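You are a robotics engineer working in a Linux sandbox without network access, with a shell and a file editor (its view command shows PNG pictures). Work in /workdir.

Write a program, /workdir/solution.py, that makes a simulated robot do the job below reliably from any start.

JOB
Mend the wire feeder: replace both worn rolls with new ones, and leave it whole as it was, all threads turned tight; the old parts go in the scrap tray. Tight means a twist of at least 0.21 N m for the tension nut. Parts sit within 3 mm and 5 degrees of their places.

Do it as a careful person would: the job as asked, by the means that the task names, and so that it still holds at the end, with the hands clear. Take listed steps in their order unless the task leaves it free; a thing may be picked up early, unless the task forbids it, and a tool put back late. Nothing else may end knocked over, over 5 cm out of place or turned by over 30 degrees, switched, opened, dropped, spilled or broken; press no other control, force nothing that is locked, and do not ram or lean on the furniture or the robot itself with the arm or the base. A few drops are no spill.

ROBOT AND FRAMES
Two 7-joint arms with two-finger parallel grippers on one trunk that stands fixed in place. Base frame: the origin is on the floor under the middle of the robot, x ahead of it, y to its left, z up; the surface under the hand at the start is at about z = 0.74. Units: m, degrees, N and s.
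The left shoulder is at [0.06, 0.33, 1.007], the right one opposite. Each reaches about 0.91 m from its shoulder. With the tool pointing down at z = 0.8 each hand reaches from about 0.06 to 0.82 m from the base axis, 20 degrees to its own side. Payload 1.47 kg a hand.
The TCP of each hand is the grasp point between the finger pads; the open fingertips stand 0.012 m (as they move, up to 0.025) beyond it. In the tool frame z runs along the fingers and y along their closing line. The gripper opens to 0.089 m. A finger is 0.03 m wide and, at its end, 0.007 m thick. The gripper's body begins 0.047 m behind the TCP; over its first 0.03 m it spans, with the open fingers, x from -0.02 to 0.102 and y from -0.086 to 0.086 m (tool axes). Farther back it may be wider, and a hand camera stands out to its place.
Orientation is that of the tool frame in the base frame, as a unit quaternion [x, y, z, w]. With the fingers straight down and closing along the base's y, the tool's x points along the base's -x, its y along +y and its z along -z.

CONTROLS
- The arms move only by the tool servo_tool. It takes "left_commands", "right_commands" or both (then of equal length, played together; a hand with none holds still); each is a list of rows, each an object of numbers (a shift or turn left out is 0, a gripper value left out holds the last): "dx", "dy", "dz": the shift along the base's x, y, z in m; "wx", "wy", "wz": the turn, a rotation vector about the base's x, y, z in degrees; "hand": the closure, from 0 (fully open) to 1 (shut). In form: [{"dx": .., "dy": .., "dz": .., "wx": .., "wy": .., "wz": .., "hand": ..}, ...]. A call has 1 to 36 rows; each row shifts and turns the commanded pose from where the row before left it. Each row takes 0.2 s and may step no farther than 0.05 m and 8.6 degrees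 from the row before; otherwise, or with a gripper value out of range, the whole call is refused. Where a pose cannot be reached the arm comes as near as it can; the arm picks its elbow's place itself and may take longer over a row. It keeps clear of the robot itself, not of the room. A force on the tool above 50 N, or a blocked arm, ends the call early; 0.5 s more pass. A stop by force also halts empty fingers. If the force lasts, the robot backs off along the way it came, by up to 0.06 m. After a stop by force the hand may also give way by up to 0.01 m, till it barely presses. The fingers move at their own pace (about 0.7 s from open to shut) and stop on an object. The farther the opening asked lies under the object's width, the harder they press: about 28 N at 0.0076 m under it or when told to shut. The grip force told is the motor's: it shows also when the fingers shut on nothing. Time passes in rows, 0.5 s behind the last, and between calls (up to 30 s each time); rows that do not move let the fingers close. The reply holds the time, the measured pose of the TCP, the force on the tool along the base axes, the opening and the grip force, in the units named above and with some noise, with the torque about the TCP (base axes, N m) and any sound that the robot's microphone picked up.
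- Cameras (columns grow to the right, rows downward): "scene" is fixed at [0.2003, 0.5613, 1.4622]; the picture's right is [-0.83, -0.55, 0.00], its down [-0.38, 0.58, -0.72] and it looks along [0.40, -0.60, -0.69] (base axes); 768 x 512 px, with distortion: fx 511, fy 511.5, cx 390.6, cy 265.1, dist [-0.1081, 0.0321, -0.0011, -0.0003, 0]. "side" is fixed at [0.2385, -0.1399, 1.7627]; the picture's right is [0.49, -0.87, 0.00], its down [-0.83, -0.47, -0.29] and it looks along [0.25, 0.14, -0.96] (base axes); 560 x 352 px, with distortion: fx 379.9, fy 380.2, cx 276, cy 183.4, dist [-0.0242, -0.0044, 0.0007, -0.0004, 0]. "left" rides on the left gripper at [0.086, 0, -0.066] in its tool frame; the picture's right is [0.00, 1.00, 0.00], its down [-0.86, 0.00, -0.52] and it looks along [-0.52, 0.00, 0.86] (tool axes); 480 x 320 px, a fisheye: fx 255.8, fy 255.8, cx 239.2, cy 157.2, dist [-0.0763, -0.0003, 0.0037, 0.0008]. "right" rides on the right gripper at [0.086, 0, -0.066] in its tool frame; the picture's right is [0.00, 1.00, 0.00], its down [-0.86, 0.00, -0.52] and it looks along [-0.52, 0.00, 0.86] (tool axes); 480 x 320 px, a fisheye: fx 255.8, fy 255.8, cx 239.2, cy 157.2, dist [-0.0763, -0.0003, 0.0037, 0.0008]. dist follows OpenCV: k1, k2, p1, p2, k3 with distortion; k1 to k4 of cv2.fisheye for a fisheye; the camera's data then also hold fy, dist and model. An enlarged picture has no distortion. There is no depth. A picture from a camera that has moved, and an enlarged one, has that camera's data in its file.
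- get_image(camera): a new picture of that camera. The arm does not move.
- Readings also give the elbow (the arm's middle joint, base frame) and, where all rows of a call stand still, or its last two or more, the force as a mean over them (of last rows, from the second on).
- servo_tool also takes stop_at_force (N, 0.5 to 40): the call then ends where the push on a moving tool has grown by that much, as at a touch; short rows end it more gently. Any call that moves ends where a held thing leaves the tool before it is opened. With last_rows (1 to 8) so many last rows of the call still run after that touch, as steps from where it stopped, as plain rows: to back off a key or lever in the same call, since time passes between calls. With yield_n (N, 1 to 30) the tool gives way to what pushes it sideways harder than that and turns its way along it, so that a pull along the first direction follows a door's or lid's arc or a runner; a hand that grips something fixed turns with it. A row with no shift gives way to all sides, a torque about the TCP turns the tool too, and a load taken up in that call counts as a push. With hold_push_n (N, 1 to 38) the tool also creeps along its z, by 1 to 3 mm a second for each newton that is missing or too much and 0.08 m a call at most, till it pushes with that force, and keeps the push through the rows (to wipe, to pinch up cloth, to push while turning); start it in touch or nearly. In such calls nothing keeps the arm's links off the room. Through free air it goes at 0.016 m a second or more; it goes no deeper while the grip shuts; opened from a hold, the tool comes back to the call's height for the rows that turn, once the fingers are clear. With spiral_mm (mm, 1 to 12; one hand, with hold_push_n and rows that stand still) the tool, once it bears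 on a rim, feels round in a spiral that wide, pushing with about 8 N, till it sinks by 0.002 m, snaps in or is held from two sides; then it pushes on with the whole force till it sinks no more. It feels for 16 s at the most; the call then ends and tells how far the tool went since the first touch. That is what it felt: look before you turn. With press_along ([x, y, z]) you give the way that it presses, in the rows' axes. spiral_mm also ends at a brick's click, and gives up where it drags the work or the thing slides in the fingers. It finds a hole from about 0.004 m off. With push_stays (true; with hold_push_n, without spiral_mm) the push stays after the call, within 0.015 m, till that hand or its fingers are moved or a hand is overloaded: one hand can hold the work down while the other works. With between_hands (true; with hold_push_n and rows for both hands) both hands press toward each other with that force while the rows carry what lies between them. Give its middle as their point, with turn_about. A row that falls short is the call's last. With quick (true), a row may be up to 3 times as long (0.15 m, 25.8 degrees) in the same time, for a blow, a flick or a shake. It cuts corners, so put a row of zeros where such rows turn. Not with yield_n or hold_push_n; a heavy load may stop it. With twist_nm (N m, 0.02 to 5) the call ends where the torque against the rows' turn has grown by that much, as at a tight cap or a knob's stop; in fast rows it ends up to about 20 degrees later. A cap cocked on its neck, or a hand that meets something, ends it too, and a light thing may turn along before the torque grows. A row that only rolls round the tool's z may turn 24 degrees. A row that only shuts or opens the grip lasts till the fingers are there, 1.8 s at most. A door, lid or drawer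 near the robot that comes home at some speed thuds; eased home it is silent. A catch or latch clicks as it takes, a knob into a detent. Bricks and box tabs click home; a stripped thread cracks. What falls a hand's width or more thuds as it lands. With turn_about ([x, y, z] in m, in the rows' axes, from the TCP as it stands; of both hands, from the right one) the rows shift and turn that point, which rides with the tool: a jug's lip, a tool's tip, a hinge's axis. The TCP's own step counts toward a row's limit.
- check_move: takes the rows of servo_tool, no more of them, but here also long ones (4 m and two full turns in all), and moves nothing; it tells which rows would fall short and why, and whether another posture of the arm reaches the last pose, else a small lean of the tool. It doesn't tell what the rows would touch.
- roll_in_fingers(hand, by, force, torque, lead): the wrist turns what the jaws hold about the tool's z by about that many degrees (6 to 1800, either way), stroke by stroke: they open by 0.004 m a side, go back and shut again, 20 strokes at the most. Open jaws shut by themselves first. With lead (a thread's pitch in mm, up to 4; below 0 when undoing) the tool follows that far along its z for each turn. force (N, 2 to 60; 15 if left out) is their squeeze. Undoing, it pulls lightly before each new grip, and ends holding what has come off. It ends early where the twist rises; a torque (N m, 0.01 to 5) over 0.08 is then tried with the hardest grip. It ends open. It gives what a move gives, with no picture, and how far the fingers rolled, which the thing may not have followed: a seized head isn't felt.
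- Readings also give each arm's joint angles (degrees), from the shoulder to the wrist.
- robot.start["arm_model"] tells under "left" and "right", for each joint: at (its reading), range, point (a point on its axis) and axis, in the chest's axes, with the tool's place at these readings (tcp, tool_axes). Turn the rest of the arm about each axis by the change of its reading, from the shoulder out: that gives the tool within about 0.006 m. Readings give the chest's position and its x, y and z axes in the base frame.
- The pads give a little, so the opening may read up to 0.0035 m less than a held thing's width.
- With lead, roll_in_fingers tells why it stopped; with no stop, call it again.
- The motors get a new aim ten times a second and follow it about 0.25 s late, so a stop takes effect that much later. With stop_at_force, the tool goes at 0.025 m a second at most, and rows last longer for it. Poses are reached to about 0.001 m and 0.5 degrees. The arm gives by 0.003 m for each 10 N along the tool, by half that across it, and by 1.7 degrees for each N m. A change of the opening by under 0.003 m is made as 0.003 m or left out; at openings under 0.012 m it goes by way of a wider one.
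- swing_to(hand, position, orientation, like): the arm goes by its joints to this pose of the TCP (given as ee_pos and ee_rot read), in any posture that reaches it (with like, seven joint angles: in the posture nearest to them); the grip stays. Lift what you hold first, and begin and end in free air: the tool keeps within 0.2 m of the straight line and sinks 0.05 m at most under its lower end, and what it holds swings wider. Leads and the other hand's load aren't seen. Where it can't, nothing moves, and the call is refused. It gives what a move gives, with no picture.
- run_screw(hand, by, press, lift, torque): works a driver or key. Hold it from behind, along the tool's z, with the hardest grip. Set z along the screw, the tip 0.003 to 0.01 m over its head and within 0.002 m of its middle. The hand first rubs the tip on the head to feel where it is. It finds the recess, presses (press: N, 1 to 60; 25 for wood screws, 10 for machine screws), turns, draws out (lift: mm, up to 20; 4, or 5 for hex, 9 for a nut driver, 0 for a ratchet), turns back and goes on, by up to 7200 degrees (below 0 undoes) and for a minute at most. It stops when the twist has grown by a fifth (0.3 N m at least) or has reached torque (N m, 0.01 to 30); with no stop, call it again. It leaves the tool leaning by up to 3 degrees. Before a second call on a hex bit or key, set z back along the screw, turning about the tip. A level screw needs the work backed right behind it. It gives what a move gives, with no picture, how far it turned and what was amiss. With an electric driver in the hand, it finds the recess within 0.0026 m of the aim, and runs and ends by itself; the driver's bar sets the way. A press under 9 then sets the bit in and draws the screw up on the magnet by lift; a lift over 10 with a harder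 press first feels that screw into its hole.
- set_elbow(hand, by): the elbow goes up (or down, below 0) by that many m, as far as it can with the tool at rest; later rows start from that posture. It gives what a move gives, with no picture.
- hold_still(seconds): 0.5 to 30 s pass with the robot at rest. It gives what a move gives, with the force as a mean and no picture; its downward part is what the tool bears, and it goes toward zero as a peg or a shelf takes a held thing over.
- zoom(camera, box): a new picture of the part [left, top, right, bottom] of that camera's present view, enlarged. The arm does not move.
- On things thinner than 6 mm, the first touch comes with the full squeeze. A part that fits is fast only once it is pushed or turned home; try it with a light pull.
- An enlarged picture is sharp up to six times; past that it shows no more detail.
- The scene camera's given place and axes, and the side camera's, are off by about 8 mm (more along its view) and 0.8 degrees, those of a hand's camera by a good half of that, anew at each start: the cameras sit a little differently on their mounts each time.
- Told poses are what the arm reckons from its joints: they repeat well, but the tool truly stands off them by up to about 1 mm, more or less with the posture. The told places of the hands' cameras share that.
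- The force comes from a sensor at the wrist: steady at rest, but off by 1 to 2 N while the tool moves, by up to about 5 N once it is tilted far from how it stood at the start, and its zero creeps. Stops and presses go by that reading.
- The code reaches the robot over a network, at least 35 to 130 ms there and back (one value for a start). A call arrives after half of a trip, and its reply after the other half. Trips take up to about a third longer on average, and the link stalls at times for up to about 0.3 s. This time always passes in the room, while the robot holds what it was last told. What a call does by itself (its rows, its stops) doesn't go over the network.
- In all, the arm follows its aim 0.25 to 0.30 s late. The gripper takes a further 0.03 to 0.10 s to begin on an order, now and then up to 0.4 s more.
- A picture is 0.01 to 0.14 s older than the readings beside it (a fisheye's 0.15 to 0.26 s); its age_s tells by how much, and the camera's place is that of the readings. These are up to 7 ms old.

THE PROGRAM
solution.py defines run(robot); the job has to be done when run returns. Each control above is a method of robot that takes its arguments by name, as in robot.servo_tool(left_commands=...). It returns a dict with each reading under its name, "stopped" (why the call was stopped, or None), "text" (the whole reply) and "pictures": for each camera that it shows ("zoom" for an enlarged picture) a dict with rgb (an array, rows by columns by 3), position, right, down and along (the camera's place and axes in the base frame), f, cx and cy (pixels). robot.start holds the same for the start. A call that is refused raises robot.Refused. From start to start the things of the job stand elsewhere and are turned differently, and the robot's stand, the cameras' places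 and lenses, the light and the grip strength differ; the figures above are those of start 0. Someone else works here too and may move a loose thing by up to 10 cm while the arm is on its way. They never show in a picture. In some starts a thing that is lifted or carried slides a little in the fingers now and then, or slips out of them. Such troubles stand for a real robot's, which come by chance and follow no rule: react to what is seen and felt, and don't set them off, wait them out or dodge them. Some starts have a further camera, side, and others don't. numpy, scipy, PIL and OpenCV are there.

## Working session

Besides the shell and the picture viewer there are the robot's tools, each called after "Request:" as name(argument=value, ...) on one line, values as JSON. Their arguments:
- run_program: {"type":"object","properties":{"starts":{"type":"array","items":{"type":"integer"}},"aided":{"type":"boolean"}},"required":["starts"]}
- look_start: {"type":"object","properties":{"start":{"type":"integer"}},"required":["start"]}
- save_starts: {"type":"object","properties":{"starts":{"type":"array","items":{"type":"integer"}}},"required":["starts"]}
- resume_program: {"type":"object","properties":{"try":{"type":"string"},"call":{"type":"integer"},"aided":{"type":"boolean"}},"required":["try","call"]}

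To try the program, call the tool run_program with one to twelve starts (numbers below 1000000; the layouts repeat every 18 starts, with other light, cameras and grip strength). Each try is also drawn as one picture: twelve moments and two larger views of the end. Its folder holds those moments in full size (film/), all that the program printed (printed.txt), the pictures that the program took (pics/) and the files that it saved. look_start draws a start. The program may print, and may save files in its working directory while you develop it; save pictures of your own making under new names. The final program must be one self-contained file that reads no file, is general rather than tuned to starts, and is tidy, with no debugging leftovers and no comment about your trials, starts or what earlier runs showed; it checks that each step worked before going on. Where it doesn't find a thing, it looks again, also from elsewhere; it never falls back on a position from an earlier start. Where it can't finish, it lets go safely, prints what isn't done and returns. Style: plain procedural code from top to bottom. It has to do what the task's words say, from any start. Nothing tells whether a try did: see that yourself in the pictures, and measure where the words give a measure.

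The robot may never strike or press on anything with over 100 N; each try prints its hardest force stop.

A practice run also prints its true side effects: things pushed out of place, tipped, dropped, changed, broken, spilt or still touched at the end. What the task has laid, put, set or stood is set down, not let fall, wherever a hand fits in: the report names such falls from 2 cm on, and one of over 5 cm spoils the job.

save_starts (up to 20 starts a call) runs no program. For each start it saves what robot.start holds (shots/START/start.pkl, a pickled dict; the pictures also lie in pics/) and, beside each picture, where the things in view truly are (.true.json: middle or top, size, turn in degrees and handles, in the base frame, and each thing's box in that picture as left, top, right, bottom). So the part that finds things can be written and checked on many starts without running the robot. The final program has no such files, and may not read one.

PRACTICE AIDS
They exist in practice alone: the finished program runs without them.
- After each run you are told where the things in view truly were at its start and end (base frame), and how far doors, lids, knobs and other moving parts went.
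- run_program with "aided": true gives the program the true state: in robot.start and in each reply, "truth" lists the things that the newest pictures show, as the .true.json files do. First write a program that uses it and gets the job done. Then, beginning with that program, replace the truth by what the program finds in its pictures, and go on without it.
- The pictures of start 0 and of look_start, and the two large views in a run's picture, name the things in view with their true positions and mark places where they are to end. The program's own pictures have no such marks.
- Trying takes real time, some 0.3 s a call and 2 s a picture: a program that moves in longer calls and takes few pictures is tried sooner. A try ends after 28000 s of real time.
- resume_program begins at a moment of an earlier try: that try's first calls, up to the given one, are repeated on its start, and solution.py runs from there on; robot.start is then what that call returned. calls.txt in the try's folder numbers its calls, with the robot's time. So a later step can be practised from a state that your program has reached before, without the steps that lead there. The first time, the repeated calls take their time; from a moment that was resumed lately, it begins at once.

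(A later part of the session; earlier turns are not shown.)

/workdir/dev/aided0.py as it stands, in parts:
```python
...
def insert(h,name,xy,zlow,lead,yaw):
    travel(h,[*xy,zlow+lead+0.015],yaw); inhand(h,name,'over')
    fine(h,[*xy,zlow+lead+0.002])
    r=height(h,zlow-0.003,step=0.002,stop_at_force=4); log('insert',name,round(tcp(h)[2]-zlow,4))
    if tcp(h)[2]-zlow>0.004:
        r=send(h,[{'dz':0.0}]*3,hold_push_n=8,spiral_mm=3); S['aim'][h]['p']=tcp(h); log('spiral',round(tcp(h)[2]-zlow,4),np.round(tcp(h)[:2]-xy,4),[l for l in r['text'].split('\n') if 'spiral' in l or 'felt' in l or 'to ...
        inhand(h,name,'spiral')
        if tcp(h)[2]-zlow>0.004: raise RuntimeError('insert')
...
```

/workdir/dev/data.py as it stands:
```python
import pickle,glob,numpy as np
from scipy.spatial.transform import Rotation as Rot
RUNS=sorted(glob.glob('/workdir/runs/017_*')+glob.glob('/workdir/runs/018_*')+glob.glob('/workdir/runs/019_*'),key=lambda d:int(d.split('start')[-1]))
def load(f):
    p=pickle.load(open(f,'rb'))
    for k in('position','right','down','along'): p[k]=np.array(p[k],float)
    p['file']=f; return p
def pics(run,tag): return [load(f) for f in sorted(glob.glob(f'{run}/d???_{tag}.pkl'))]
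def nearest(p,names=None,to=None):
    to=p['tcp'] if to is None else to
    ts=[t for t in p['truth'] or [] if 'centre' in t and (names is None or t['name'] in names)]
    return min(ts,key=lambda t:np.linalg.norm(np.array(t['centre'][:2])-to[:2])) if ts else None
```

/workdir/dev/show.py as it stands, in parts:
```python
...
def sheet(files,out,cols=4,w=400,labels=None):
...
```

View /workdir/pics/a.png

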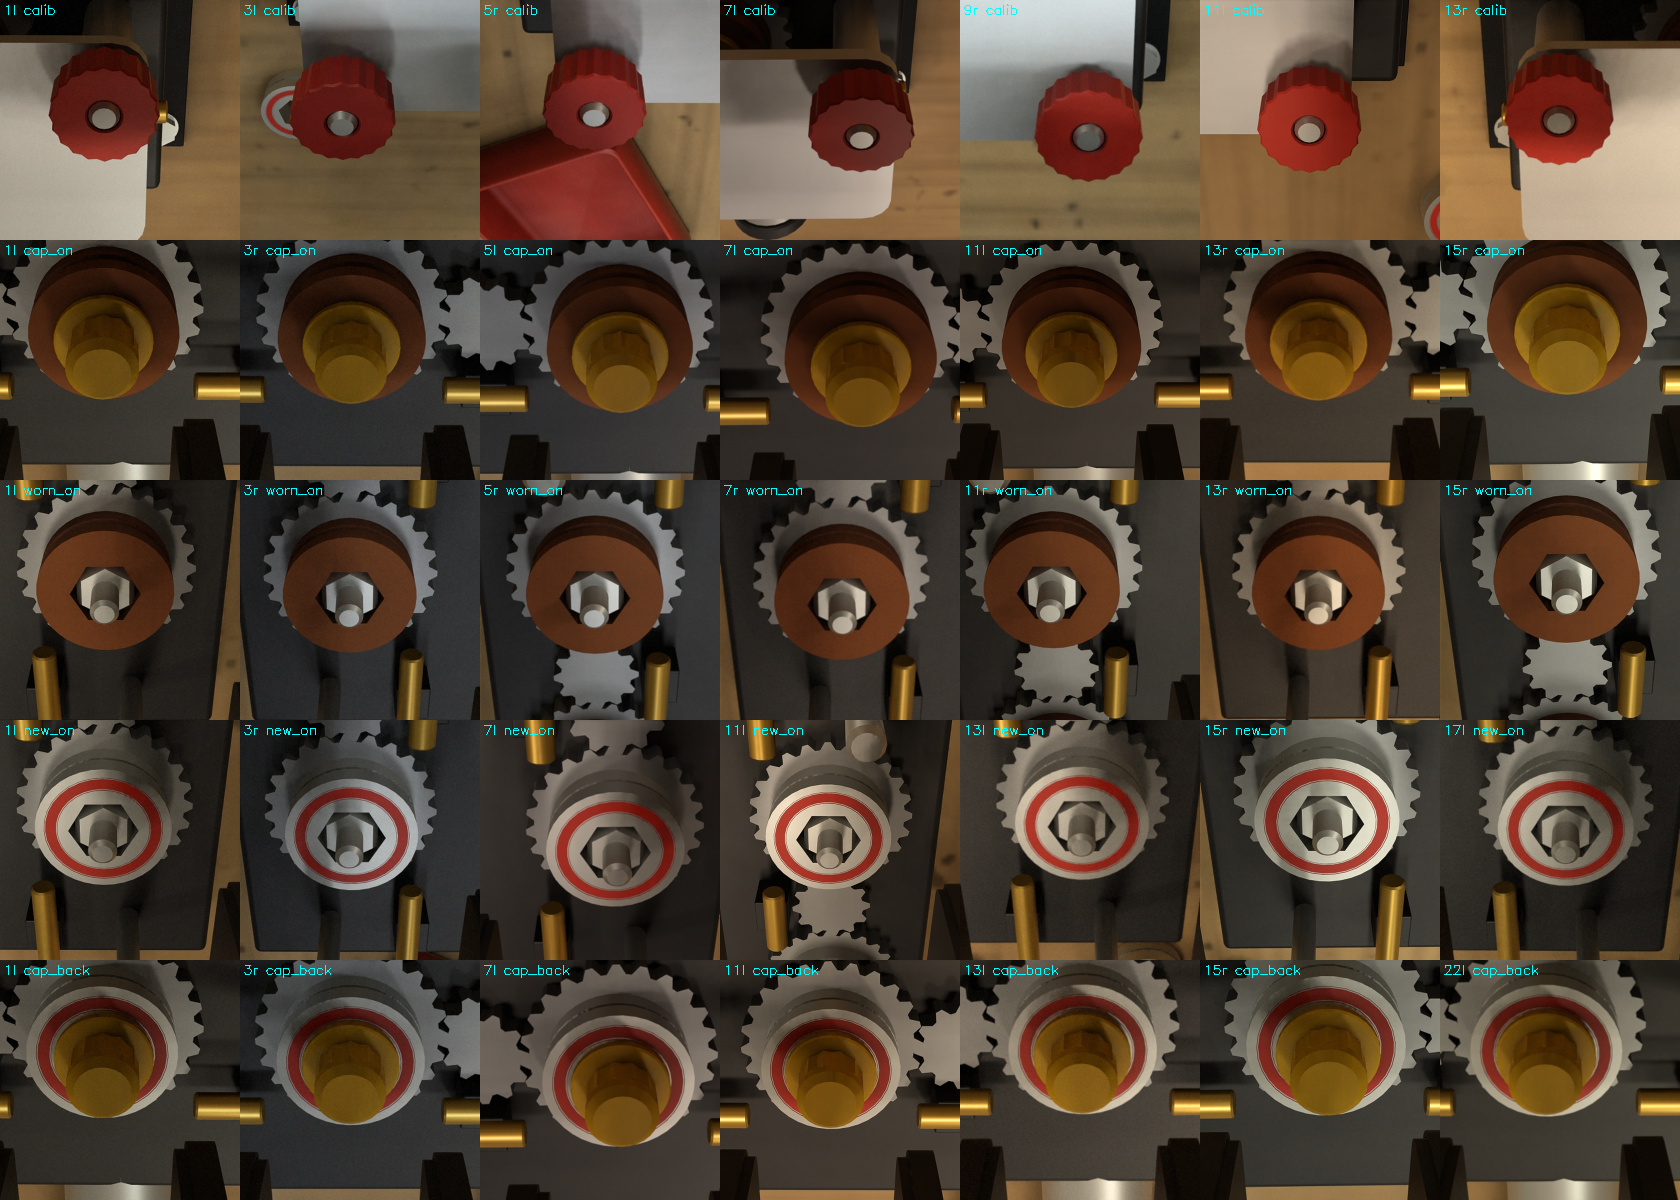

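View /workdir/pics/b.png

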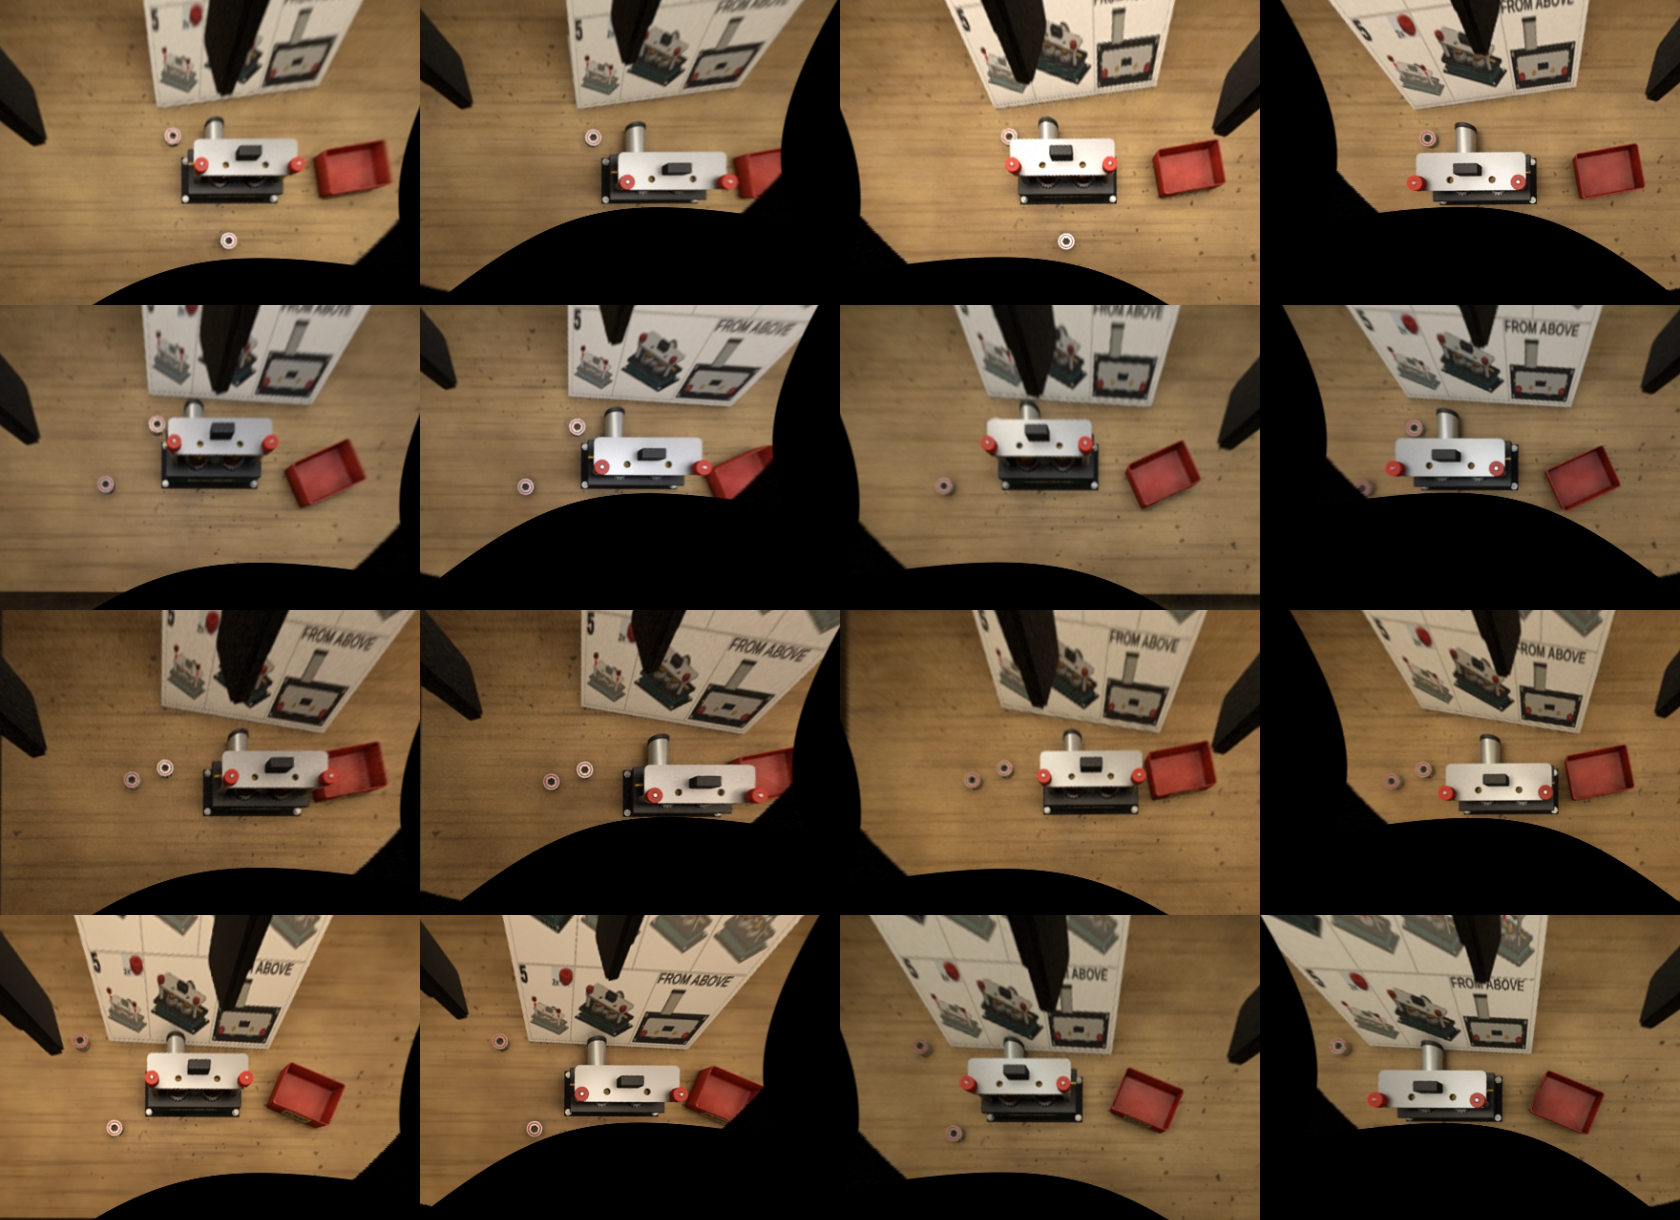

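```bash
cd /workdir && cat > dev/vis.py <<'E'
import math
import cv2
import numpy as np
from scipy.ndimage import map_coordinates
from scipy.optimize import least_squares
from scipy.spatial.transform import Rotation as Rot

def project(pic, points):
    x, y, z = np.moveaxis((np.asarray(points) - pic["position"]) @ pic["axes"].T, -1, 0)
    if pic.get("model") == "fisheye":
        r = np.hypot(x, y) + 1e-9
        angle = np.minimum(np.arctan2(r, z), 1.6)
        scale = angle * np.polyval([*pic["dist"][::-1], 1], angle * angle) / r
    else:
        scale = 1 / np.maximum(z, 1e-3)
    return np.stack([pic["cx"] + pic["f"] * scale * x, pic["cy"] + pic.get("fy", pic["f"]) * scale * y], -1)

def corrected(pic, error):
    axes = np.array([pic["right"], pic["down"], pic["along"]], float)
    told = np.array(pic.get("told", pic["position"]), float)
    return dict(pic, told=told, position=told + error[:3] @ axes,
                axes=Rot.from_rotvec(error[3:], degrees=True).as_matrix() @ axes)

def circle(radius, depth=0.0, seen="all", centre=(0, 0), count=48):
    a = np.arange(count) * 2 * np.pi / count
    out = np.stack([np.cos(a), np.sin(a), 0 * a], -1)
    return out * radius + [*centre, -depth], out, np.full(count, {"all": 0, "near": 1, "far": -1}[seen])

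def line(p, q, depth=0.0, seen="all", count=8):
    t = (np.arange(count)[:, None] + 0.5) / count
    p, q = np.array([*p, -depth]), np.array([*q, -depth])
    out = np.cross(q - p, [0, 0, 1]) / np.linalg.norm(q - p)
    return p + t * (q - p), np.tile(out, (count, 1)), np.full(count, {"all": 0, "near": 1, "far": -1}[seen])

def hexagon(radius):
    c = [radius * np.array([math.cos(a), math.sin(a)]) for a in np.radians(np.arange(7) * 60)]
    return [line(p + 0.1 * (q - p), q - 0.1 * (q - p), count=6) for p, q in zip(c, c[1:])]

def outline(*edges):
    return tuple(np.concatenate(column) for column in zip(*edges))

def turned(pose):
    return Rot.from_rotvec([pose[4], pose[5], 0], degrees=True) * Rot.from_euler("z", pose[3], degrees=True)

def edge_points(pic, model, pose):
    points, out, seen = model
    turn = turned(pose)
    world, out = turn.apply(points) + pose[:3], turn.apply(out)
    facing = np.einsum("ij,ij->i", out, pic["position"] - world) / np.linalg.norm(pic["position"] - world, axis=1)
    pixels = project(pic, world)
    along = project(pic, world + 1e-4 * np.cross(turn.apply([0, 0, 1]), out)) - pixels
    normals = along[:, ::-1] * [1, -1] / np.linalg.norm(along, axis=1, keepdims=True)
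    size = np.array(pic["rgb"].shape[1::-1])
    keep = ((seen == 0) | (seen * facing > 0.1)) & np.all((pixels > 4) & (pixels < size - 5), axis=1)
    return points[keep], pixels[keep], normals[keep]

def gradients(pic, blur):
    rgb = pic["rgb"].astype(np.float32)
    level = cv2.GaussianBlur(rgb.mean(2), (0, 0), 8 * blur)[..., None] + 12
    mixed = cv2.GaussianBlur(rgb, (0, 0), blur) @ np.float32([[0.33, 1, 0], [0.33, -1, 1], [0.33, 0, -1]])
    return [cv2.Sobel(mixed, cv2.CV_32F, *d) * blur / 3.2 / level for d in ((1, 0), (0, 1))]

def strength(grads, pixels, normals):
    u, v = np.float32(pixels[..., 0]), np.float32(pixels[..., 1])
    gx, gy = (cv2.remap(g, u, v, cv2.INTER_LINEAR) for g in grads)
    nx, ny = normals[:, :1, None], normals[:, 1:, None]
    across, along = np.linalg.norm(gx * nx + gy * ny, axis=-1), np.linalg.norm(gx * ny - gy * nx, axis=-1)
    return across, along

def fit(pic, model, pose, spread, blur=1.5):
    guess, spread = np.array(pose, float), np.array(spread, float)
    distance = np.linalg.norm(guess[:3] - pic["position"])
    per_m = pic["f"] / distance
    step = 2 * blur
    reach = np.arange(-1, 1.001, 1 / math.ceil(3 * spread[:3].max() * per_m / step)) * 3 * spread[:3].max() * per_m
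    shifts = np.stack(np.meshgrid(reach, reach), -1).reshape(-1, 2)
    grads = gradients(pic, 1.6 * blur)
    size = np.abs(model[0][:, :2]).max() * per_m
    ray = (guess[:3] - pic["position"]) / distance
    best = -1
    def levels(spread, step): 
        n = round(2.5 * spread / step); return np.arange(-n, n + 1) * step
    for depth in levels(spread[2] / abs(ray[2]), distance * step / size):
        for yaw in levels(spread[3], math.degrees(1.5 * step / size)):
            trial = guess + [*(ray * depth), yaw, 0, 0]
            _, pixels, normals = edge_points(pic, model, trial)
            if len(pixels) < 12: continue
            across, along = strength(grads, pixels[:, None] + shifts, normals)
            e = np.maximum(across - along, 0)
            score = (e / (e + 0.15)).mean(0)
            if score.max() > best:
                best = score.max()
                d = shifts[score.argmax()] / pic["f"] * ((trial[:3] - pic["position"]) @ pic["axes"][2])
                pose = trial + [*(d @ pic["axes"][:2]), 0, 0, 0]
    if best < 0: return guess, 0.0
    grads = gradients(pic, blur)
    free = spread > 0
    for width in (3, 2, 1.5, 1.5):
        points, pixels, normals = edge_points(pic, model, pose)
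        if len(pixels) < 12: return guess, 0.0
        offsets = np.linspace(-1, 1, 41) * width * blur
        across, along = strength(grads, pixels[:, None] + normals[:, None] * offsets[:, None], normals)
        peak = across.argmax(1); rows = np.arange(len(peak))
        good = (peak > 0) & (peak < 40) & (across[rows, peak] > np.maximum(0.05, 1.3 * along[rows, peak]))
        found = pixels + normals * offsets[peak][:, None]
        weight = good * np.minimum(across[rows, peak] / 0.2, 1)
        def misses(values):
            p = pose.copy(); p[free] = guess[free] + values * spread[free]
            return np.einsum("ij,ij->i", project(pic, turned(p).apply(points) + p[:3]) - found, normals) / blur
        def cost(values):
            m = misses(values)
            return np.r_[weight * np.sign(m) * np.sqrt(np.log1p((m / 0.6) ** 2)) * 0.6, values]
        values = least_squares(cost, (pose - guess)[free] / spread[free], diff_step=None).x
        close = good & (np.abs(misses(values)) < 0.9)
        pose[free] = guess[free] + values * spread[free]
    return pose, close.mean()

def draw(pic, model, pose):
    im = np.ascontiguousarray(pic["rgb"]).copy()
    im = np.uint8(255 * (im / 255) ** 0.7)
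    for u in edge_points(pic, model, np.array(pose, float))[1]: cv2.circle(im, (round(u[0] * 8), round(u[1] * 8)), 10, (0, 255, 0), -1, cv2.LINE_AA, 3)
    return im

def plan_view(pic, centre, z, half, res):
    n = int(round(half / res))
    g = np.arange(-n, n + 1) * res
    X, Y = np.meshgrid(centre[0] + g, centre[1] + g, indexing="ij")
    uv = np.float32(project(pic, np.stack([X, Y, 0 * X + z], -1)))
    return cv2.remap(np.ascontiguousarray(pic["rgb"]), uv[..., 0], uv[..., 1], cv2.INTER_LINEAR)
E
cat > dev/t3.py <<'E'
import sys,time; sys.path.insert(0,'/workdir/dev')
from data import *; from show import sheet; from vis import *
NUT=outline(circle(0.0137),circle(0.0137,0.012,'near'),circle(0.0046,count=24))
ims=[];lab=[];cal={}
def calibrate(views,z):
    def cost(v):
        out=[v[3:6]/0.004,v[6:]/0.45,[(v[2]-z)/0.0003]]
        for p,c in views:
            seen=p['axes']@(c-p['position']); q=corrected(p,v[3:]); d=q['axes']@(v[:3]-q['position'])
            out+=[(d[:2]/d[2]-seen[:2]/seen[2])*d[2]/0.00015,[(d[2]-seen[2])/0.002]]
        return np.concatenate(out)
    r=least_squares(cost,np.r_[views[0][1],np.zeros(6)],x_scale=[.001]*6+[.1]*3,loss='soft_l1')
    return r.x,r.fun[7:].reshape(-1,3)*[.15,.15,2]
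for r in RUNS:
    for h in('left','right'):
        views=[];qs=[]
        for p in pics(r,'calib'):
            if p['hand']!=h: continue
            p=corrected(p,np.zeros(6)); t0=time.time()
            pose,q=fit(p,NUT,[*p['tcp'][:2],0.853,0,0,0],[.004,.004,.004,0,0,0],blur=2)
            views.append((p,pose[:3])); qs.append(round(q,2))
            if len(ims)<14 and len(views) in(1,5): ims.append(draw(p,NUT,pose)); lab.append('%.2f'%q)
        v,res=calibrate(views,0.853); cal[r,h]=v[3:]
        t=nearest(p,['tension nut'])
        print(r[-7:],h[0],'nut',np.round((v[:3]-[*t['centre'][:2],.853])*1000,1),'cam',np.round(v[3:6]*1000,1),np.round(v[6:],2),'res',np.round(np.abs(res[:,:2]).max(),2),'depth',np.round(res[:,2],1),min(qs),round(time.time()-t0,2))
pickle.dump(cal,open('/workdir/dev/cal.pkl','wb'))
sheet(ims,'/workdir/pics/a.png',5,330,lab)
E
python3 dev/t3.py
```

```text
_start0 l nut [ -0.9 184.8  -0. ] cam [ 3.9 -3.  -4.7] [ 0.46 -0.06  0.03] res 0.14 depth [-1.  -0.2 -0.  -1.7 -0.4 -0.3] 0.59 0.18
_start0 r nut [ 0.2  1.3 -0. ] cam [-0.3  1.3 -5.2] [0.45 0.13 0.04] res 0.2 depth [-0.9  0.  -0.  -0.8 -0.6 -0.3] 0.66 0.16
_start1 l nut [  0.5 184.4   0. ] cam [5.2 0.3 1. ] [0.63 0.08 0.13] res 0.18 depth [-0.6 -0.4 -0.3 -0.4 -0.1 -0.5] 0.53 0.17
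_start1 r nut [ 0.1 -1.6 -0. ] cam [ 2.4 -2.2 -2.1] [0.52 0.03 0.07] res 0.13 depth [-1.  -0.  -0.  -0.9 -0.8 -0.5] 0.66 0.2
_start2 l nut [  0.5 184.4  -0. ] cam [-2.3  0.  -2.3] [ 0.18 -0.08 -0.1 ] res 0.08 depth [-0.4  0.3  0.  -1.   0.  -0.5] 0.61 0.2
_start2 r nut [-0.1 -0.9  0. ] cam [-3.  -2.6 -0.2] [ 0.63  0.05 -0.01] res 0.21 depth [-1.6 -0.4 -0.3 -0.8  0.1 -0.4] 0.61 0.18
_start3 l nut [-1.000e-01  1.836e+02  0.000e+00] cam [ 5.3 -3.4  3.3] [0.77 0.13 0.15] res 0.08 depth [-1.  -0.6 -0.6 -0.5 -0.1 -0.1] 0.59 0.18
_start3 r nut [-1.4  0.3 -0. ] cam [ 2.9 -0.6 -3.8] [ 0.45 -0.02  0.05] res 0.21 depth [-1.1 -0.2  0.  -1.  -0.3 -0.5] 0.62 0.17
_start4 l nut [  0.8 183.8  -0. ] cam [ 2.2 -5.  -8.6] [ 0.38 -0.35 -0.12] res 0.2 depth [-0.8 -0.3 -0.2 -1.2 -0.4 -0.5] 0.59 0.19
_start4 r nut [-0.9 -1.1 -0. ] cam [ 3.7  0.5 -2.6] [ 0.94 -0.14 -0.01] res 0.31 depth [-1.2 -0.2  0.1 -1.2 -0.2 -0.4] 0.66 0.19
_start5 l nut [-1.000e-01  1.855e+02 -0.000e+00] cam [-4.2 -2.  -4.1] [-0.01 -0.12 -0.13] res 0.18 depth [-1.   0.7 -0.1 -1.1  0.3 -0. ] 0.61 0.18
_start5 r nut [0.8 0.6 0. ] cam [ 2.5 -0.9 -0.8] [0.63 0.2  0.18] res 0.21 depth [-0.7 -0.7  0.1 -0.9 -0.3 -0.3] 0.64 0.19
_start6 l nut [  0.4 184.3   0. ] cam [-1.6 -1.9  3.1] [ 0.39  0.02 -0.01] res 0.2 depth [-1.3 -0.  -0.3 -0.5 -0.1  0.3] 0.63 0.17
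_start6 r nut [-0.4 -0.7 -0. ] cam [ 0.8 -0.9 -3.9] [ 0.64 -0.14 -0.06] res 0.1 depth [-1.  -0.4 -0.1 -0.9 -0.4 -0.4] 0.6 0.18
_start7 l nut [  0.3 183.7   0. ] cam [-5.2 -5.   2.8] [ 0.06 -0.14 -0.16] res 0.27 depth [-0.3  0.2 -0.1 -0.3 -0.  -0.3] 0.61 0.2
_start7 r nut [-1.1 -0.9 -0. ] cam [-1.9 -0.5 -2.8] [ 0.25 -0.41 -0.23] res 0.14 depth [-1.1  0.2 -0.  -0.9  0.1 -0.4] 0.59 0.21
_start8 l nut [  0.2 183.8   0. ] cam [0.6 0.8 5.5] [ 0.9  -0.08 -0.02] res 0.22 depth [-0.7 -0.5 -0.2 -0.3 -0.1  0.1] 0.57 0.18
_start8 r nut [-0.8 -0.6 -0. ] cam [ 1.5 -0.2 -6.8] [ 0.39 -0.07 -0.05] res 0.48 depth [-1.1  0.4  0.1 -1.  -0.3 -0.8] 0.62 0.19
_start9 l nut [ -0.  183.5  -0. ] cam [-4.2 -1.3 -3.6] [0.68 0.35 0.11] res 0.13 depth [-1.2  0.3 -0.7 -1.  -0.4 -0.4] 0.61 0.17
_start9 r nut [-0.5 -0.5 -0. ] cam [-1.1 -5.  -3.7] [0.68 0.27 0.14] res 0.16 depth [-0.7 -0.9 -0.1 -1.2 -0.7 -0.6] 0.59 0.19
start10 l nut [  0.3 183.6  -0. ] cam [ -2.1  -2.6 -15.2] [ 0.53 -0.2  -0.17] res 0.32 depth [-0.2 -0.3 -0.4 -1.4 -0.7 -0.6] 0.56 0.2
start10 r nut [-0.5  0.4 -0. ] cam [-1.5 -1.8 -1.4] [0.89 0.11 0.03] res 0.2 depth [-0.8 -0.3 -0.7 -0.8 -0.3 -0.6] 0.59 0.19
start11 l nut [  0.2 183.9  -0. ] cam [  2.9  -1.6 -11.3] [ 0.06 -0.01  0.05] res 0.21 depth [-0.3 -0.  -0.  -0.6  0.2 -0.8] 0.6 0.19
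start11 r nut [-0.7 -0.2 -0. ] cam [ 8.1 -0.9 -1.8] [ 1.17 -0.18 -0.03] res 0.24 depth [-0.7 -0.2 -0.8 -0.8 -0.2 -0.9] 0.59 0.16
start12 l nut [ -0. 184.  -0.] cam [ 0.3 -2.5 -7.9] [0.61 0.1  0.07] res 0.18 depth [-0.9 -0.5 -0.5 -1.  -0.5 -0.2] 0.6 0.16
start12 r nut [ 1.1  0.7 -0. ] cam [-2.6 -3.3 -2.1] [0.84 0.1  0.02] res 0.21 depth [-0.9 -0.1 -0.4 -1.1 -0.7 -0.6] 0.6 0.15
start13 l nut [-1.000e-01  1.842e+02 -0.000e+00] cam [ 0.7  0.6 -2.3] [0.9  0.28 0.16] res 0.2 depth [-0.5  0.4 -0.9 -0.9 -0.5 -0.5] 0.6 0.15
start13 r nut [ 0.2  1.  -0. ] cam [ 1.1 -0.4 -4.5] [0.67 0.14 0.11] res 0.2 depth [-0.7  0.  -0.6 -1.  -0.3 -0.6] 0.62 0.16
start14 l nut [ -0.5 183.2  -0. ] cam [-0.6  2.3 -1.2] [ 0.76 -0.25 -0.14] res 0.38 depth [-0.9  0.1 -0.6 -0.7 -0.  -0.4] 0.61 0.19
start14 r nut [ 0.2 -0.7  0. ] cam [1.9 2.3 5.6] [0.48 0.01 0.03] res 0.16 depth [-1.  -0.2  0.1 -0.3  0.4 -0. ] 0.64 0.18
start15 l nut [ -0.2 184.1  -0. ] cam [ 1.   1.9 -6.9] [0.14 0.18 0.13] res 0.15 depth [-0.6 -0.1  0.1 -0.7 -0.2  0.1] 0.62 0.18
start15 r nut [0.1 1.1 0. ] cam [-1.3  2.4  8.6] [ 0.87 -0.07 -0.07] res 0.23 depth [-1.4 -0.3 -0.1 -0.1  0.1  0.2] 0.62 0.17
start16 l nut [-1.000e-01  1.844e+02 -0.000e+00] cam [ -0.   -4.6 -15.6] [0.42 0.42 0.2 ] res 0.29 depth [-0.6 -0.3 -0.2 -1.3 -0.4 -0.9] 0.56 0.22
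start16 r nut [ 0.1  0.5 -0. ] cam [ 2.6  1.4 -8.9] [ 0.35 -0.    0.05] res 0.23 depth [-0.8  0.8  0.1 -1.4 -0.3 -0.7] 0.64 0.19
start17 l nut [  0.  184.1  -0. ] cam [ 0.4  1.  -0.1] [0.07 0.63 0.27] res 0.35 depth [-0.5 -0.   0.2 -0.2  0.3 -0. ] 0.64 0.19
start17 r nut [-0.7  0.4  0. ] cam [ 4.2 -1.4 -0.7] [ 0.6  -0.14 -0.02] res 0.21 depth [-1.2  0.1 -0.1 -0.9  0.  -0.9] 0.53 0.19
start20 l nut [  0.2 183.7  -0. ] cam [ 0.2  1.8 -2.3] [ 0.65 -0.27 -0.13] res 0.12 depth [-0.4 -0.2 -0.3 -0.8 -0.  -0.5] 0.57 0.21
start20 r nut [-0.1 -0.6 -0. ] cam [ 0.8 -3.3 -2.6] [ 0.65 -0.13 -0.07] res 0.23 depth [-1.2 -0.4 -0.4 -1.1 -0.  -0.8] 0.59 0.19
start22 l nut [  0.3 183.6   0. ] cam [ 2.9 -0.3  1.1] [ 1.17 -0.19 -0.05] res 0.13 depth [-1.  -0.4 -0.5 -0.7 -0.  -0. ] 0.57 0.19
start22 r nut [-0.5 -0.8  0. ] cam [ 4.  -0.9 -0.5] [ 0.93 -0.19 -0.04] res 0.41 depth [-1.2  0.  -0.3 -0.8 -0.5 -0.4] 0.59 0.19
```

View /workdir/pics/a.png

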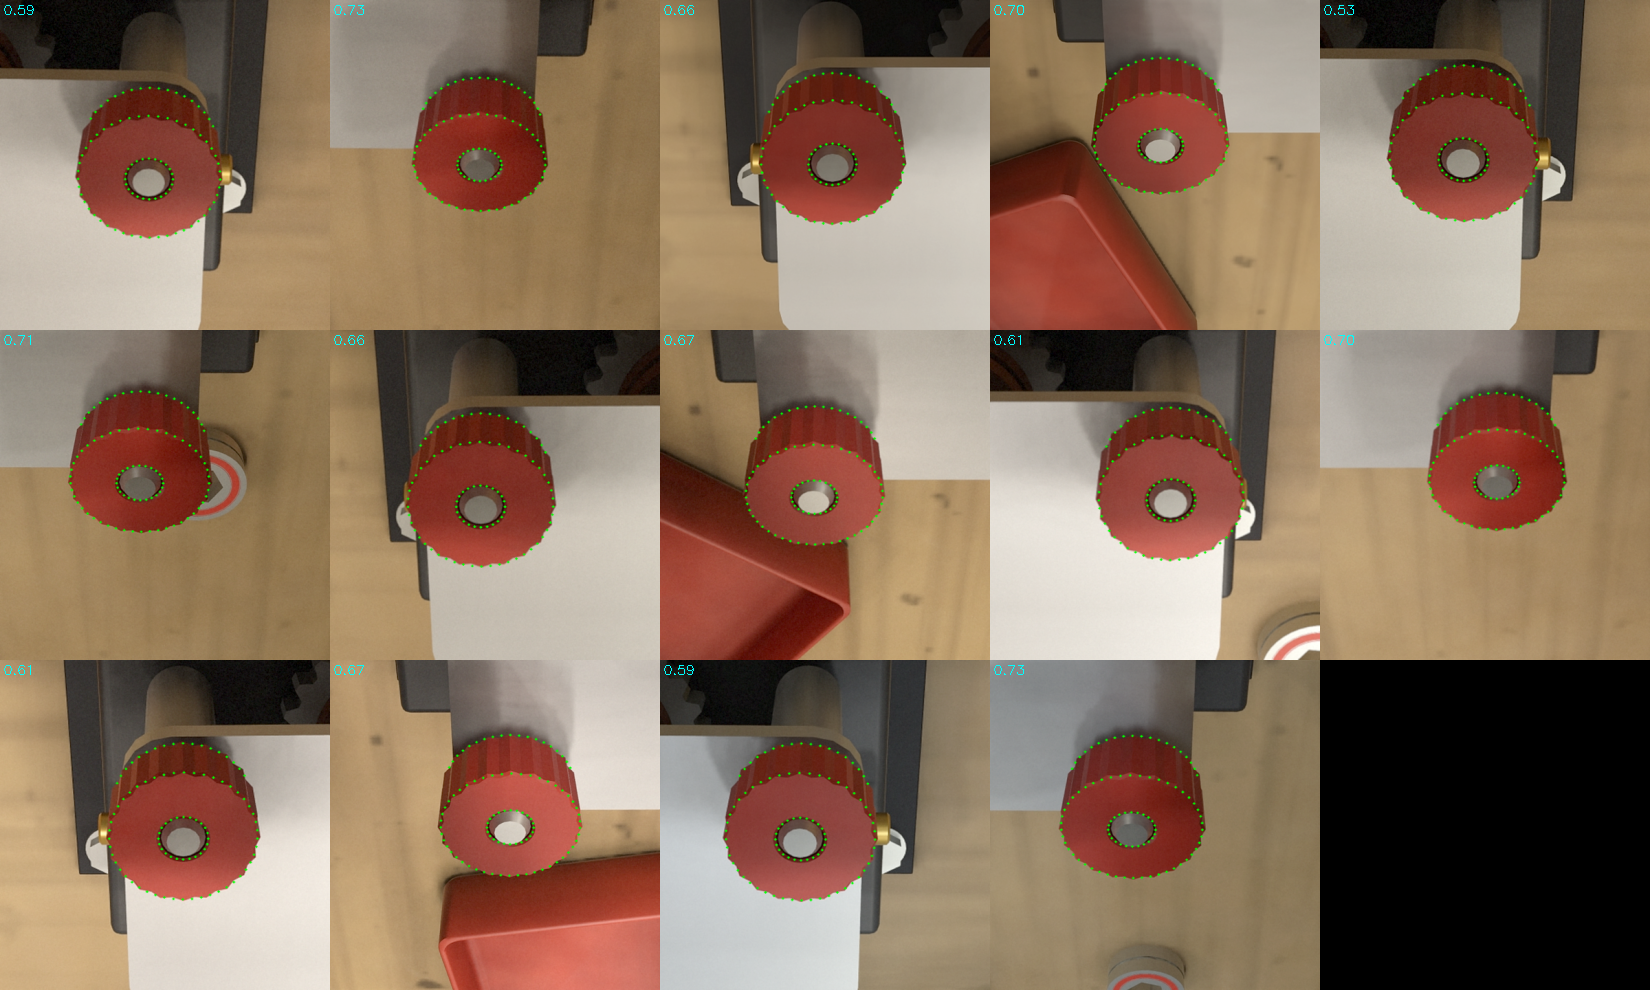

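```bash
cd /workdir && cat > dev/t4.py <<'E'
import sys,time; sys.path.insert(0,'/workdir/dev')
from data import *; from show import sheet; from vis import *
def calibrate(views,z):
    def cost(v):
        out=[v[3:6]/[0.003,0.003,0.006],v[6:]/0.45,[(v[2]-z)/0.0003]]
        for p,c in views:
            seen=p['axes']@(c-p['position']); q=corrected(p,v[3:]); d=q['axes']@(v[:3]-q['position'])
            out+=[(d[:2]/d[2]-seen[:2]/seen[2])*d[2]/0.00015,[(d[2]-seen[2])/0.001]]
        return np.concatenate(out)
    r=least_squares(cost,np.r_[views[0][1],np.zeros(6)],x_scale=[.001]*6+[.1]*3,loss='soft_l1')
    return r.x,r.fun[7:].reshape(-1,3)*[.15,.15,1]
for R,D,B in [(0.0135,0.012,0.0046),(0.0135,0.0115,0.0046),(0.0136,0.012,0.0043),(0.0136,0.0125,0.0046),(0.0136,0.012,0.0049)]:
    NUT=outline(circle(R),circle(R,D,'near'),circle(B,count=24))
    V=[];Q=[];E=[];cal={}
    for r in RUNS[:10]:
        for h in('left','right'):
            views=[]
            for p in pics(r,'calib'):
                if p['hand']!=h: continue
                p=corrected(p,np.zeros(6))
                pose,q=fit(p,NUT,[*p['tcp'][:2],0.853,0,0,0],[.004,.004,.005,0,0,0],blur=2)
                views.append((p,pose[:3])); Q.append(q)
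            v,res=calibrate(views,0.853); V.append(v[3:]*[1e3,1e3,1e3,1,1,1]); E.append(res)
    print(R,D,B,'mean',np.round(np.mean(V,0),2),'sd',np.round(np.std(V,0),2),'q',np.round(np.mean(Q),3),np.round(np.mean(E,0)[:,2],2),np.round(np.sqrt(np.mean(np.square(E),(0,1))),2))
E
python3 dev/t4.py
```

```text
0.0135 0.012 0.0046 mean [ 0.33 -0.72 -0.86  0.21 -0.03 -0.  ] sd [3.01 1.84 3.59 0.24 0.19 0.12] q 0.669 [-0.06  0.58  0.7  -0.86 -0.14 -0.36] [0.1  0.1  0.63]
0.0135 0.0115 0.0046 mean [ 0.33  0.06 -0.16 -0.05 -0.03 -0.01] sd [2.99 1.8  3.54 0.25 0.19 0.12] q 0.696 [ 0.05  0.43  0.47 -0.51 -0.09 -0.17] [0.1  0.09 0.44]
0.0136 0.012 0.0043 mean [ 0.27 -1.18 -1.3   0.39 -0.06 -0.02] sd [3.01 1.87 3.58 0.31 0.19 0.11] q 0.561 [-0.76  0.5   0.31 -0.92  0.51 -0.26] [0.13 0.1  0.72]
0.0136 0.0125 0.0046 mean [ 0.33 -1.92 -2.1   0.6  -0.03 -0.  ] sd [3.04 1.83 3.63 0.33 0.19 0.12] q 0.638 [-0.56  0.57  0.71 -1.09  0.2  -0.51] [0.1  0.1  0.83]
0.0136 0.012 0.0049 mean [ 0.29 -1.78 -1.93  0.54 -0.05 -0.02] sd [3.05 1.87 3.65 0.26 0.19 0.12] q 0.613 [-0.89  0.25  0.22 -0.47  0.17 -0.08] [0.09 0.1  0.58]
```

```bash
cd /workdir && cat > dev/t5.py <<'E'
import sys,time; sys.path.insert(0,'/workdir/dev')
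from data import *; from show import sheet; from vis import *
exec(open('/workdir/dev/t4.py').read().split('for R,D,B')[0].split('from vis import *')[1])
def calall(NUT):
    cal={};V=[];Q=[];E=[]
    for r in RUNS:
        for h in('left','right'):
            views=[]
            for p in pics(r,'calib'):
                if p['hand']!=h: continue
                p=corrected(p,np.zeros(6))
                pose,q=fit(p,NUT,[*p['tcp'][:2],0.853,0,0,0],[.004,.004,.005,0,0,0],blur=2)
                views.append((p,pose[:3])); Q.append(q)
            v,res=calibrate(views,0.853); V.append(v[3:]*[1e3,1e3,1e3,1,1,1]); E.append(res); cal[r,h]=v[3:]
    print('mean',np.round(np.mean(V,0),2),'sd',np.round(np.std(V,0),2),'q',np.round(np.mean(Q),3),np.round(np.mean(E,0)[:,2],2),np.round(np.sqrt(np.mean(np.square(E),(0,1))),2))
    return cal
if __name__=='__main__':
    calall(outline(circle(0.01355),circle(0.01355,0.011,'near'),circle(0.0046,count=24)))
    cal=calall(outline(circle(0.01355),circle(0.01355,0.0114,'near'),circle(0.00455,count=24)))
    pickle.dump(cal,open('/workdir/dev/cal.pkl','wb'))
    ims=[]
    for name,tag,top in(('new roll','look',.754),('worn roll','worn_on',.808),('roll cap','look',.757),('roll cap','look',.742),('roll cap','cap_on',.825),('roll cap','cap_on',.810)):
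        for r in (RUNS[3],RUNS[13]):
            p=[p for p in pics(r,tag) if nearest(p)['name']==name or tag=='cap_on'][0]; p=corrected(p,cal[r,p['hand']]); t=nearest(p)
            im=plan_view(p,t['centre'],top,0.025,0.000125); im=np.uint8(255*(im/255)**0.7)
            for k in range(0,401,40): im[k,::4]=(0,255,255); im[::4,k]=(0,255,255)
            ims.append(im)
    sheet(ims,'/workdir/pics/a.png',4,401)
E
python3 dev/t5.py
```

```text
mean [ 0.71  1.04 -0.57 -0.11 -0.01  0.01] sd [2.69 1.95 4.95 0.3  0.22 0.12] q 0.719 [ 0.13  0.31  0.23 -0.14 -0.13 -0.14] [0.1  0.1  0.34]
mean [ 0.73  0.52 -1.05  0.06 -0.01  0.01] sd [2.72 2.   4.98 0.29 0.21 0.12] q 0.704 [-0.04  0.42  0.36 -0.39 -0.1  -0.18] [0.11 0.1  0.39]
```

View /workdir/pics/a.png

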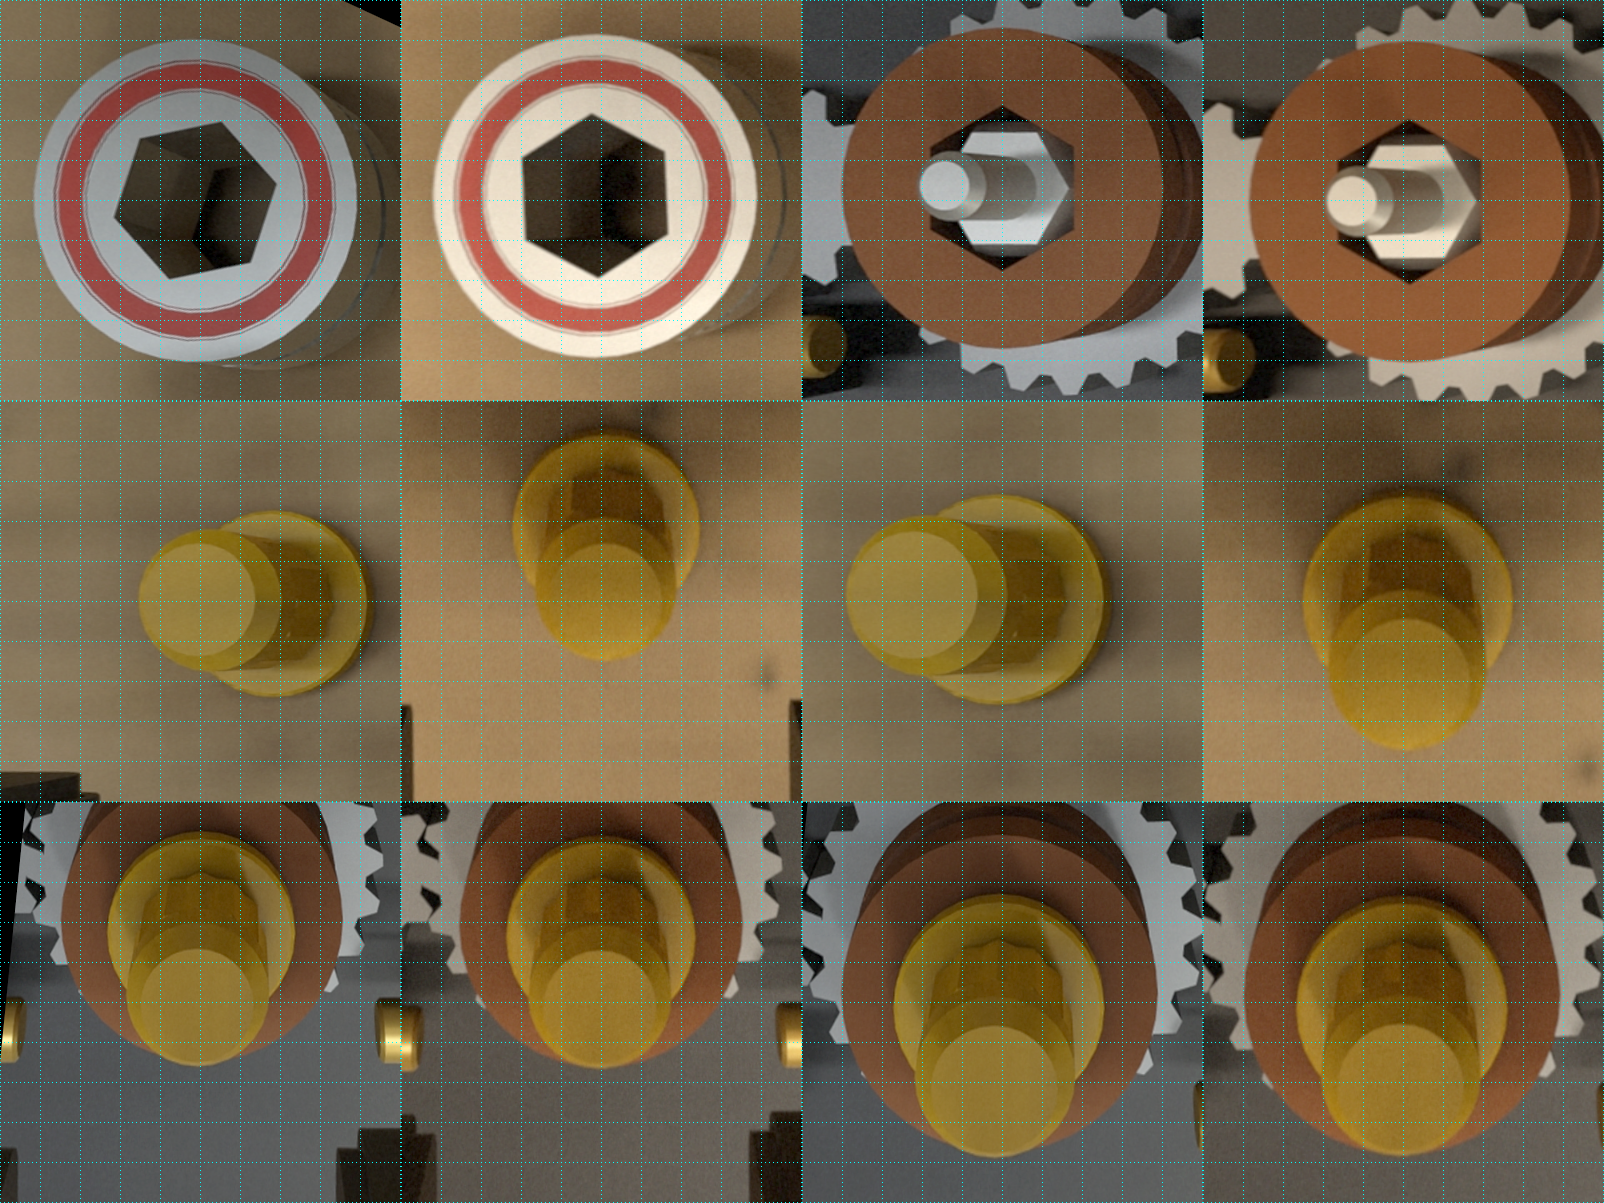

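```bash
cd /workdir && python3 - <<'E'
s=open('dev/vis.py').read()
s=s.replace("    return pose, close.mean()\n","    fit.last = (points, found, normals, weight, close)\n    return pose, close.mean()\n")
open('dev/vis.py','w').write(s)
E
cat > dev/t6.py <<'E'
import sys,time; sys.path.insert(0,'/workdir/dev')
from data import *; from show import sheet; from vis import *
from t5 import calall
cal=calall(outline(circle(0.01355),circle(0.01355,0.0112,'near'),circle(0.0046,count=24))); pickle.dump(cal,open('/workdir/dev/cal.pkl','wb'))
def build(rims,hexr):
    e=[circle(r,d,s,count=48 if r>0.006 else 24) for r,d,s in rims]
    return outline(*e,*(hexagon(hexr) if hexr else []))
def dims(name,tags,rims,hexr,tall):
    ps=[]
    for r in RUNS:
        for tag in tags:
            for p in pics(r,tag)[:8]:
                t=nearest(p,[name])
                if t and np.linalg.norm(np.array(t['centre'][:2])-p['tcp'][:2])<0.004 and (tag!='look' or t['centre'][2]<0.76): ps.append((corrected(p,cal[r,p['hand']]),t))
    ps=ps[::max(1,len(ps)//30)]
    for it in range(3):
        M=build(rims,hexr); D=[]
        for p,t in ps:
            z=round(t['foot_top_z'][0],3)+tall
            pose,q=fit(p,M,[*t['centre'][:2],z,t['yaw']+90,0,0],[.002,.002,.001,2 if hexr else 0,0,0],blur=2); D.append((p,pose,q,z,*fit.last))
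        def cost(v):
            out=[]; n=2*len(rims)+1
            for k,(p,pose,q,z,pts,found,nrm,w,close) in enumerate(D):
                P=pts.copy(); rad=np.hypot(P[:,0],P[:,1]); done=np.zeros(len(P),bool)
                for j,(r,d,s) in enumerate(rims):
                    m=(np.abs(rad-r)<1e-7)&(np.abs(pts[:,2]+d)<1e-7); P[m,:2]*=1+v[2*j]*1e-3/r; P[m,2]-=v[2*j+1]*1e-3*(j>0); done|=m
                P[~done,:2]*=1+v[n-1]*1e-3/0.01
                dp=v[n+3*k:n+3*k+3]*1e-3
                out+=[w*np.einsum('ij,ij->i',project(p,turned(pose).apply(P)+pose[:3]+dp)-found,nrm),[(pose[2]+dp[2]-z)/0.0004]]
            return np.concatenate(out+[v[:n]*0.5])
        v=least_squares(cost,np.zeros(2*len(rims)+1+3*len(D)),loss='soft_l1').x
        rims=[(r+v[2*j]*1e-3,d+v[2*j+1]*1e-3*(j>0),s) for j,(r,d,s) in enumerate(rims)]; hexr=hexr and hexr*(1+v[2*len(rims)]*0.1)
    print(name,len(ps),[(round(r*1e3,2),round(d*1e3,2),s) for r,d,s in rims],hexr,'q',np.round(np.percentile([d[2] for d in D],[0,50]),2),'dz',np.round(np.percentile([d[1][2]-d[3] for d in D],[0,50,100])*1e3,2))
dims('tension nut',['look','put'],[(.01355,0,'all'),(.01355,.0112,'near'),(.0046,0,'all')],0,.018)
dims('new roll',['look','new_on'],[(.02,0,'all'),(.0169,0,'all'),(.0137,0,'all')],.0103,.014)
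dims('worn roll',['worn_on','put'],[(.02,0,'all'),(.02,.014,'near')],.0103,.014)
dims('roll cap',['look','put','cap_on'],[(.0072,0,'near'),(.009,.0025,'far'),(.013,.0168,'near')],0,.017)
E
python3 dev/t6.py
```

```text
mean [ 0.71  0.75 -0.86 -0.02 -0.01  0.01] sd [2.7  1.97 4.97 0.29 0.22 0.12] q 0.714 [ 0.04  0.33  0.26 -0.22 -0.11 -0.16] [0.1  0.1  0.34]
tension nut 32 [(np.float64(13.6), np.float64(0.0), 'all'), (np.float64(13.55), np.float64(11.11), 'near'), (np.float64(4.35), np.float64(-0.01), 'all')] 0 q [0.76 0.91] dz [-0.42 -0.02  0.43]
new roll 57 [(np.float64(20.05), np.float64(0.0), 'all'), (np.float64(16.99), np.float64(-0.03), 'all'), (np.float64(13.97), np.float64(0.05), 'all')] 0.010313557910022357 q [0.94 1.  ] dz [-0.85  0.03  0.98]
worn roll 36 [(np.float64(20.03), np.float64(0.0), 'all'), (np.float64(20.03), np.float64(13.94), 'near')] 0.010349869895414728 q [0.8  0.95] dz [-0.55  0.01  0.76]
roll cap 33 [(np.float64(6.99), np.float64(0.0), 'near'), (np.float64(8.97), np.float64(1.9), 'far'), (np.float64(13.15), np.float64(14.33), 'near')] 0 q [0.16 1.  ] dz [-0.74 -0.31  0.83]
```

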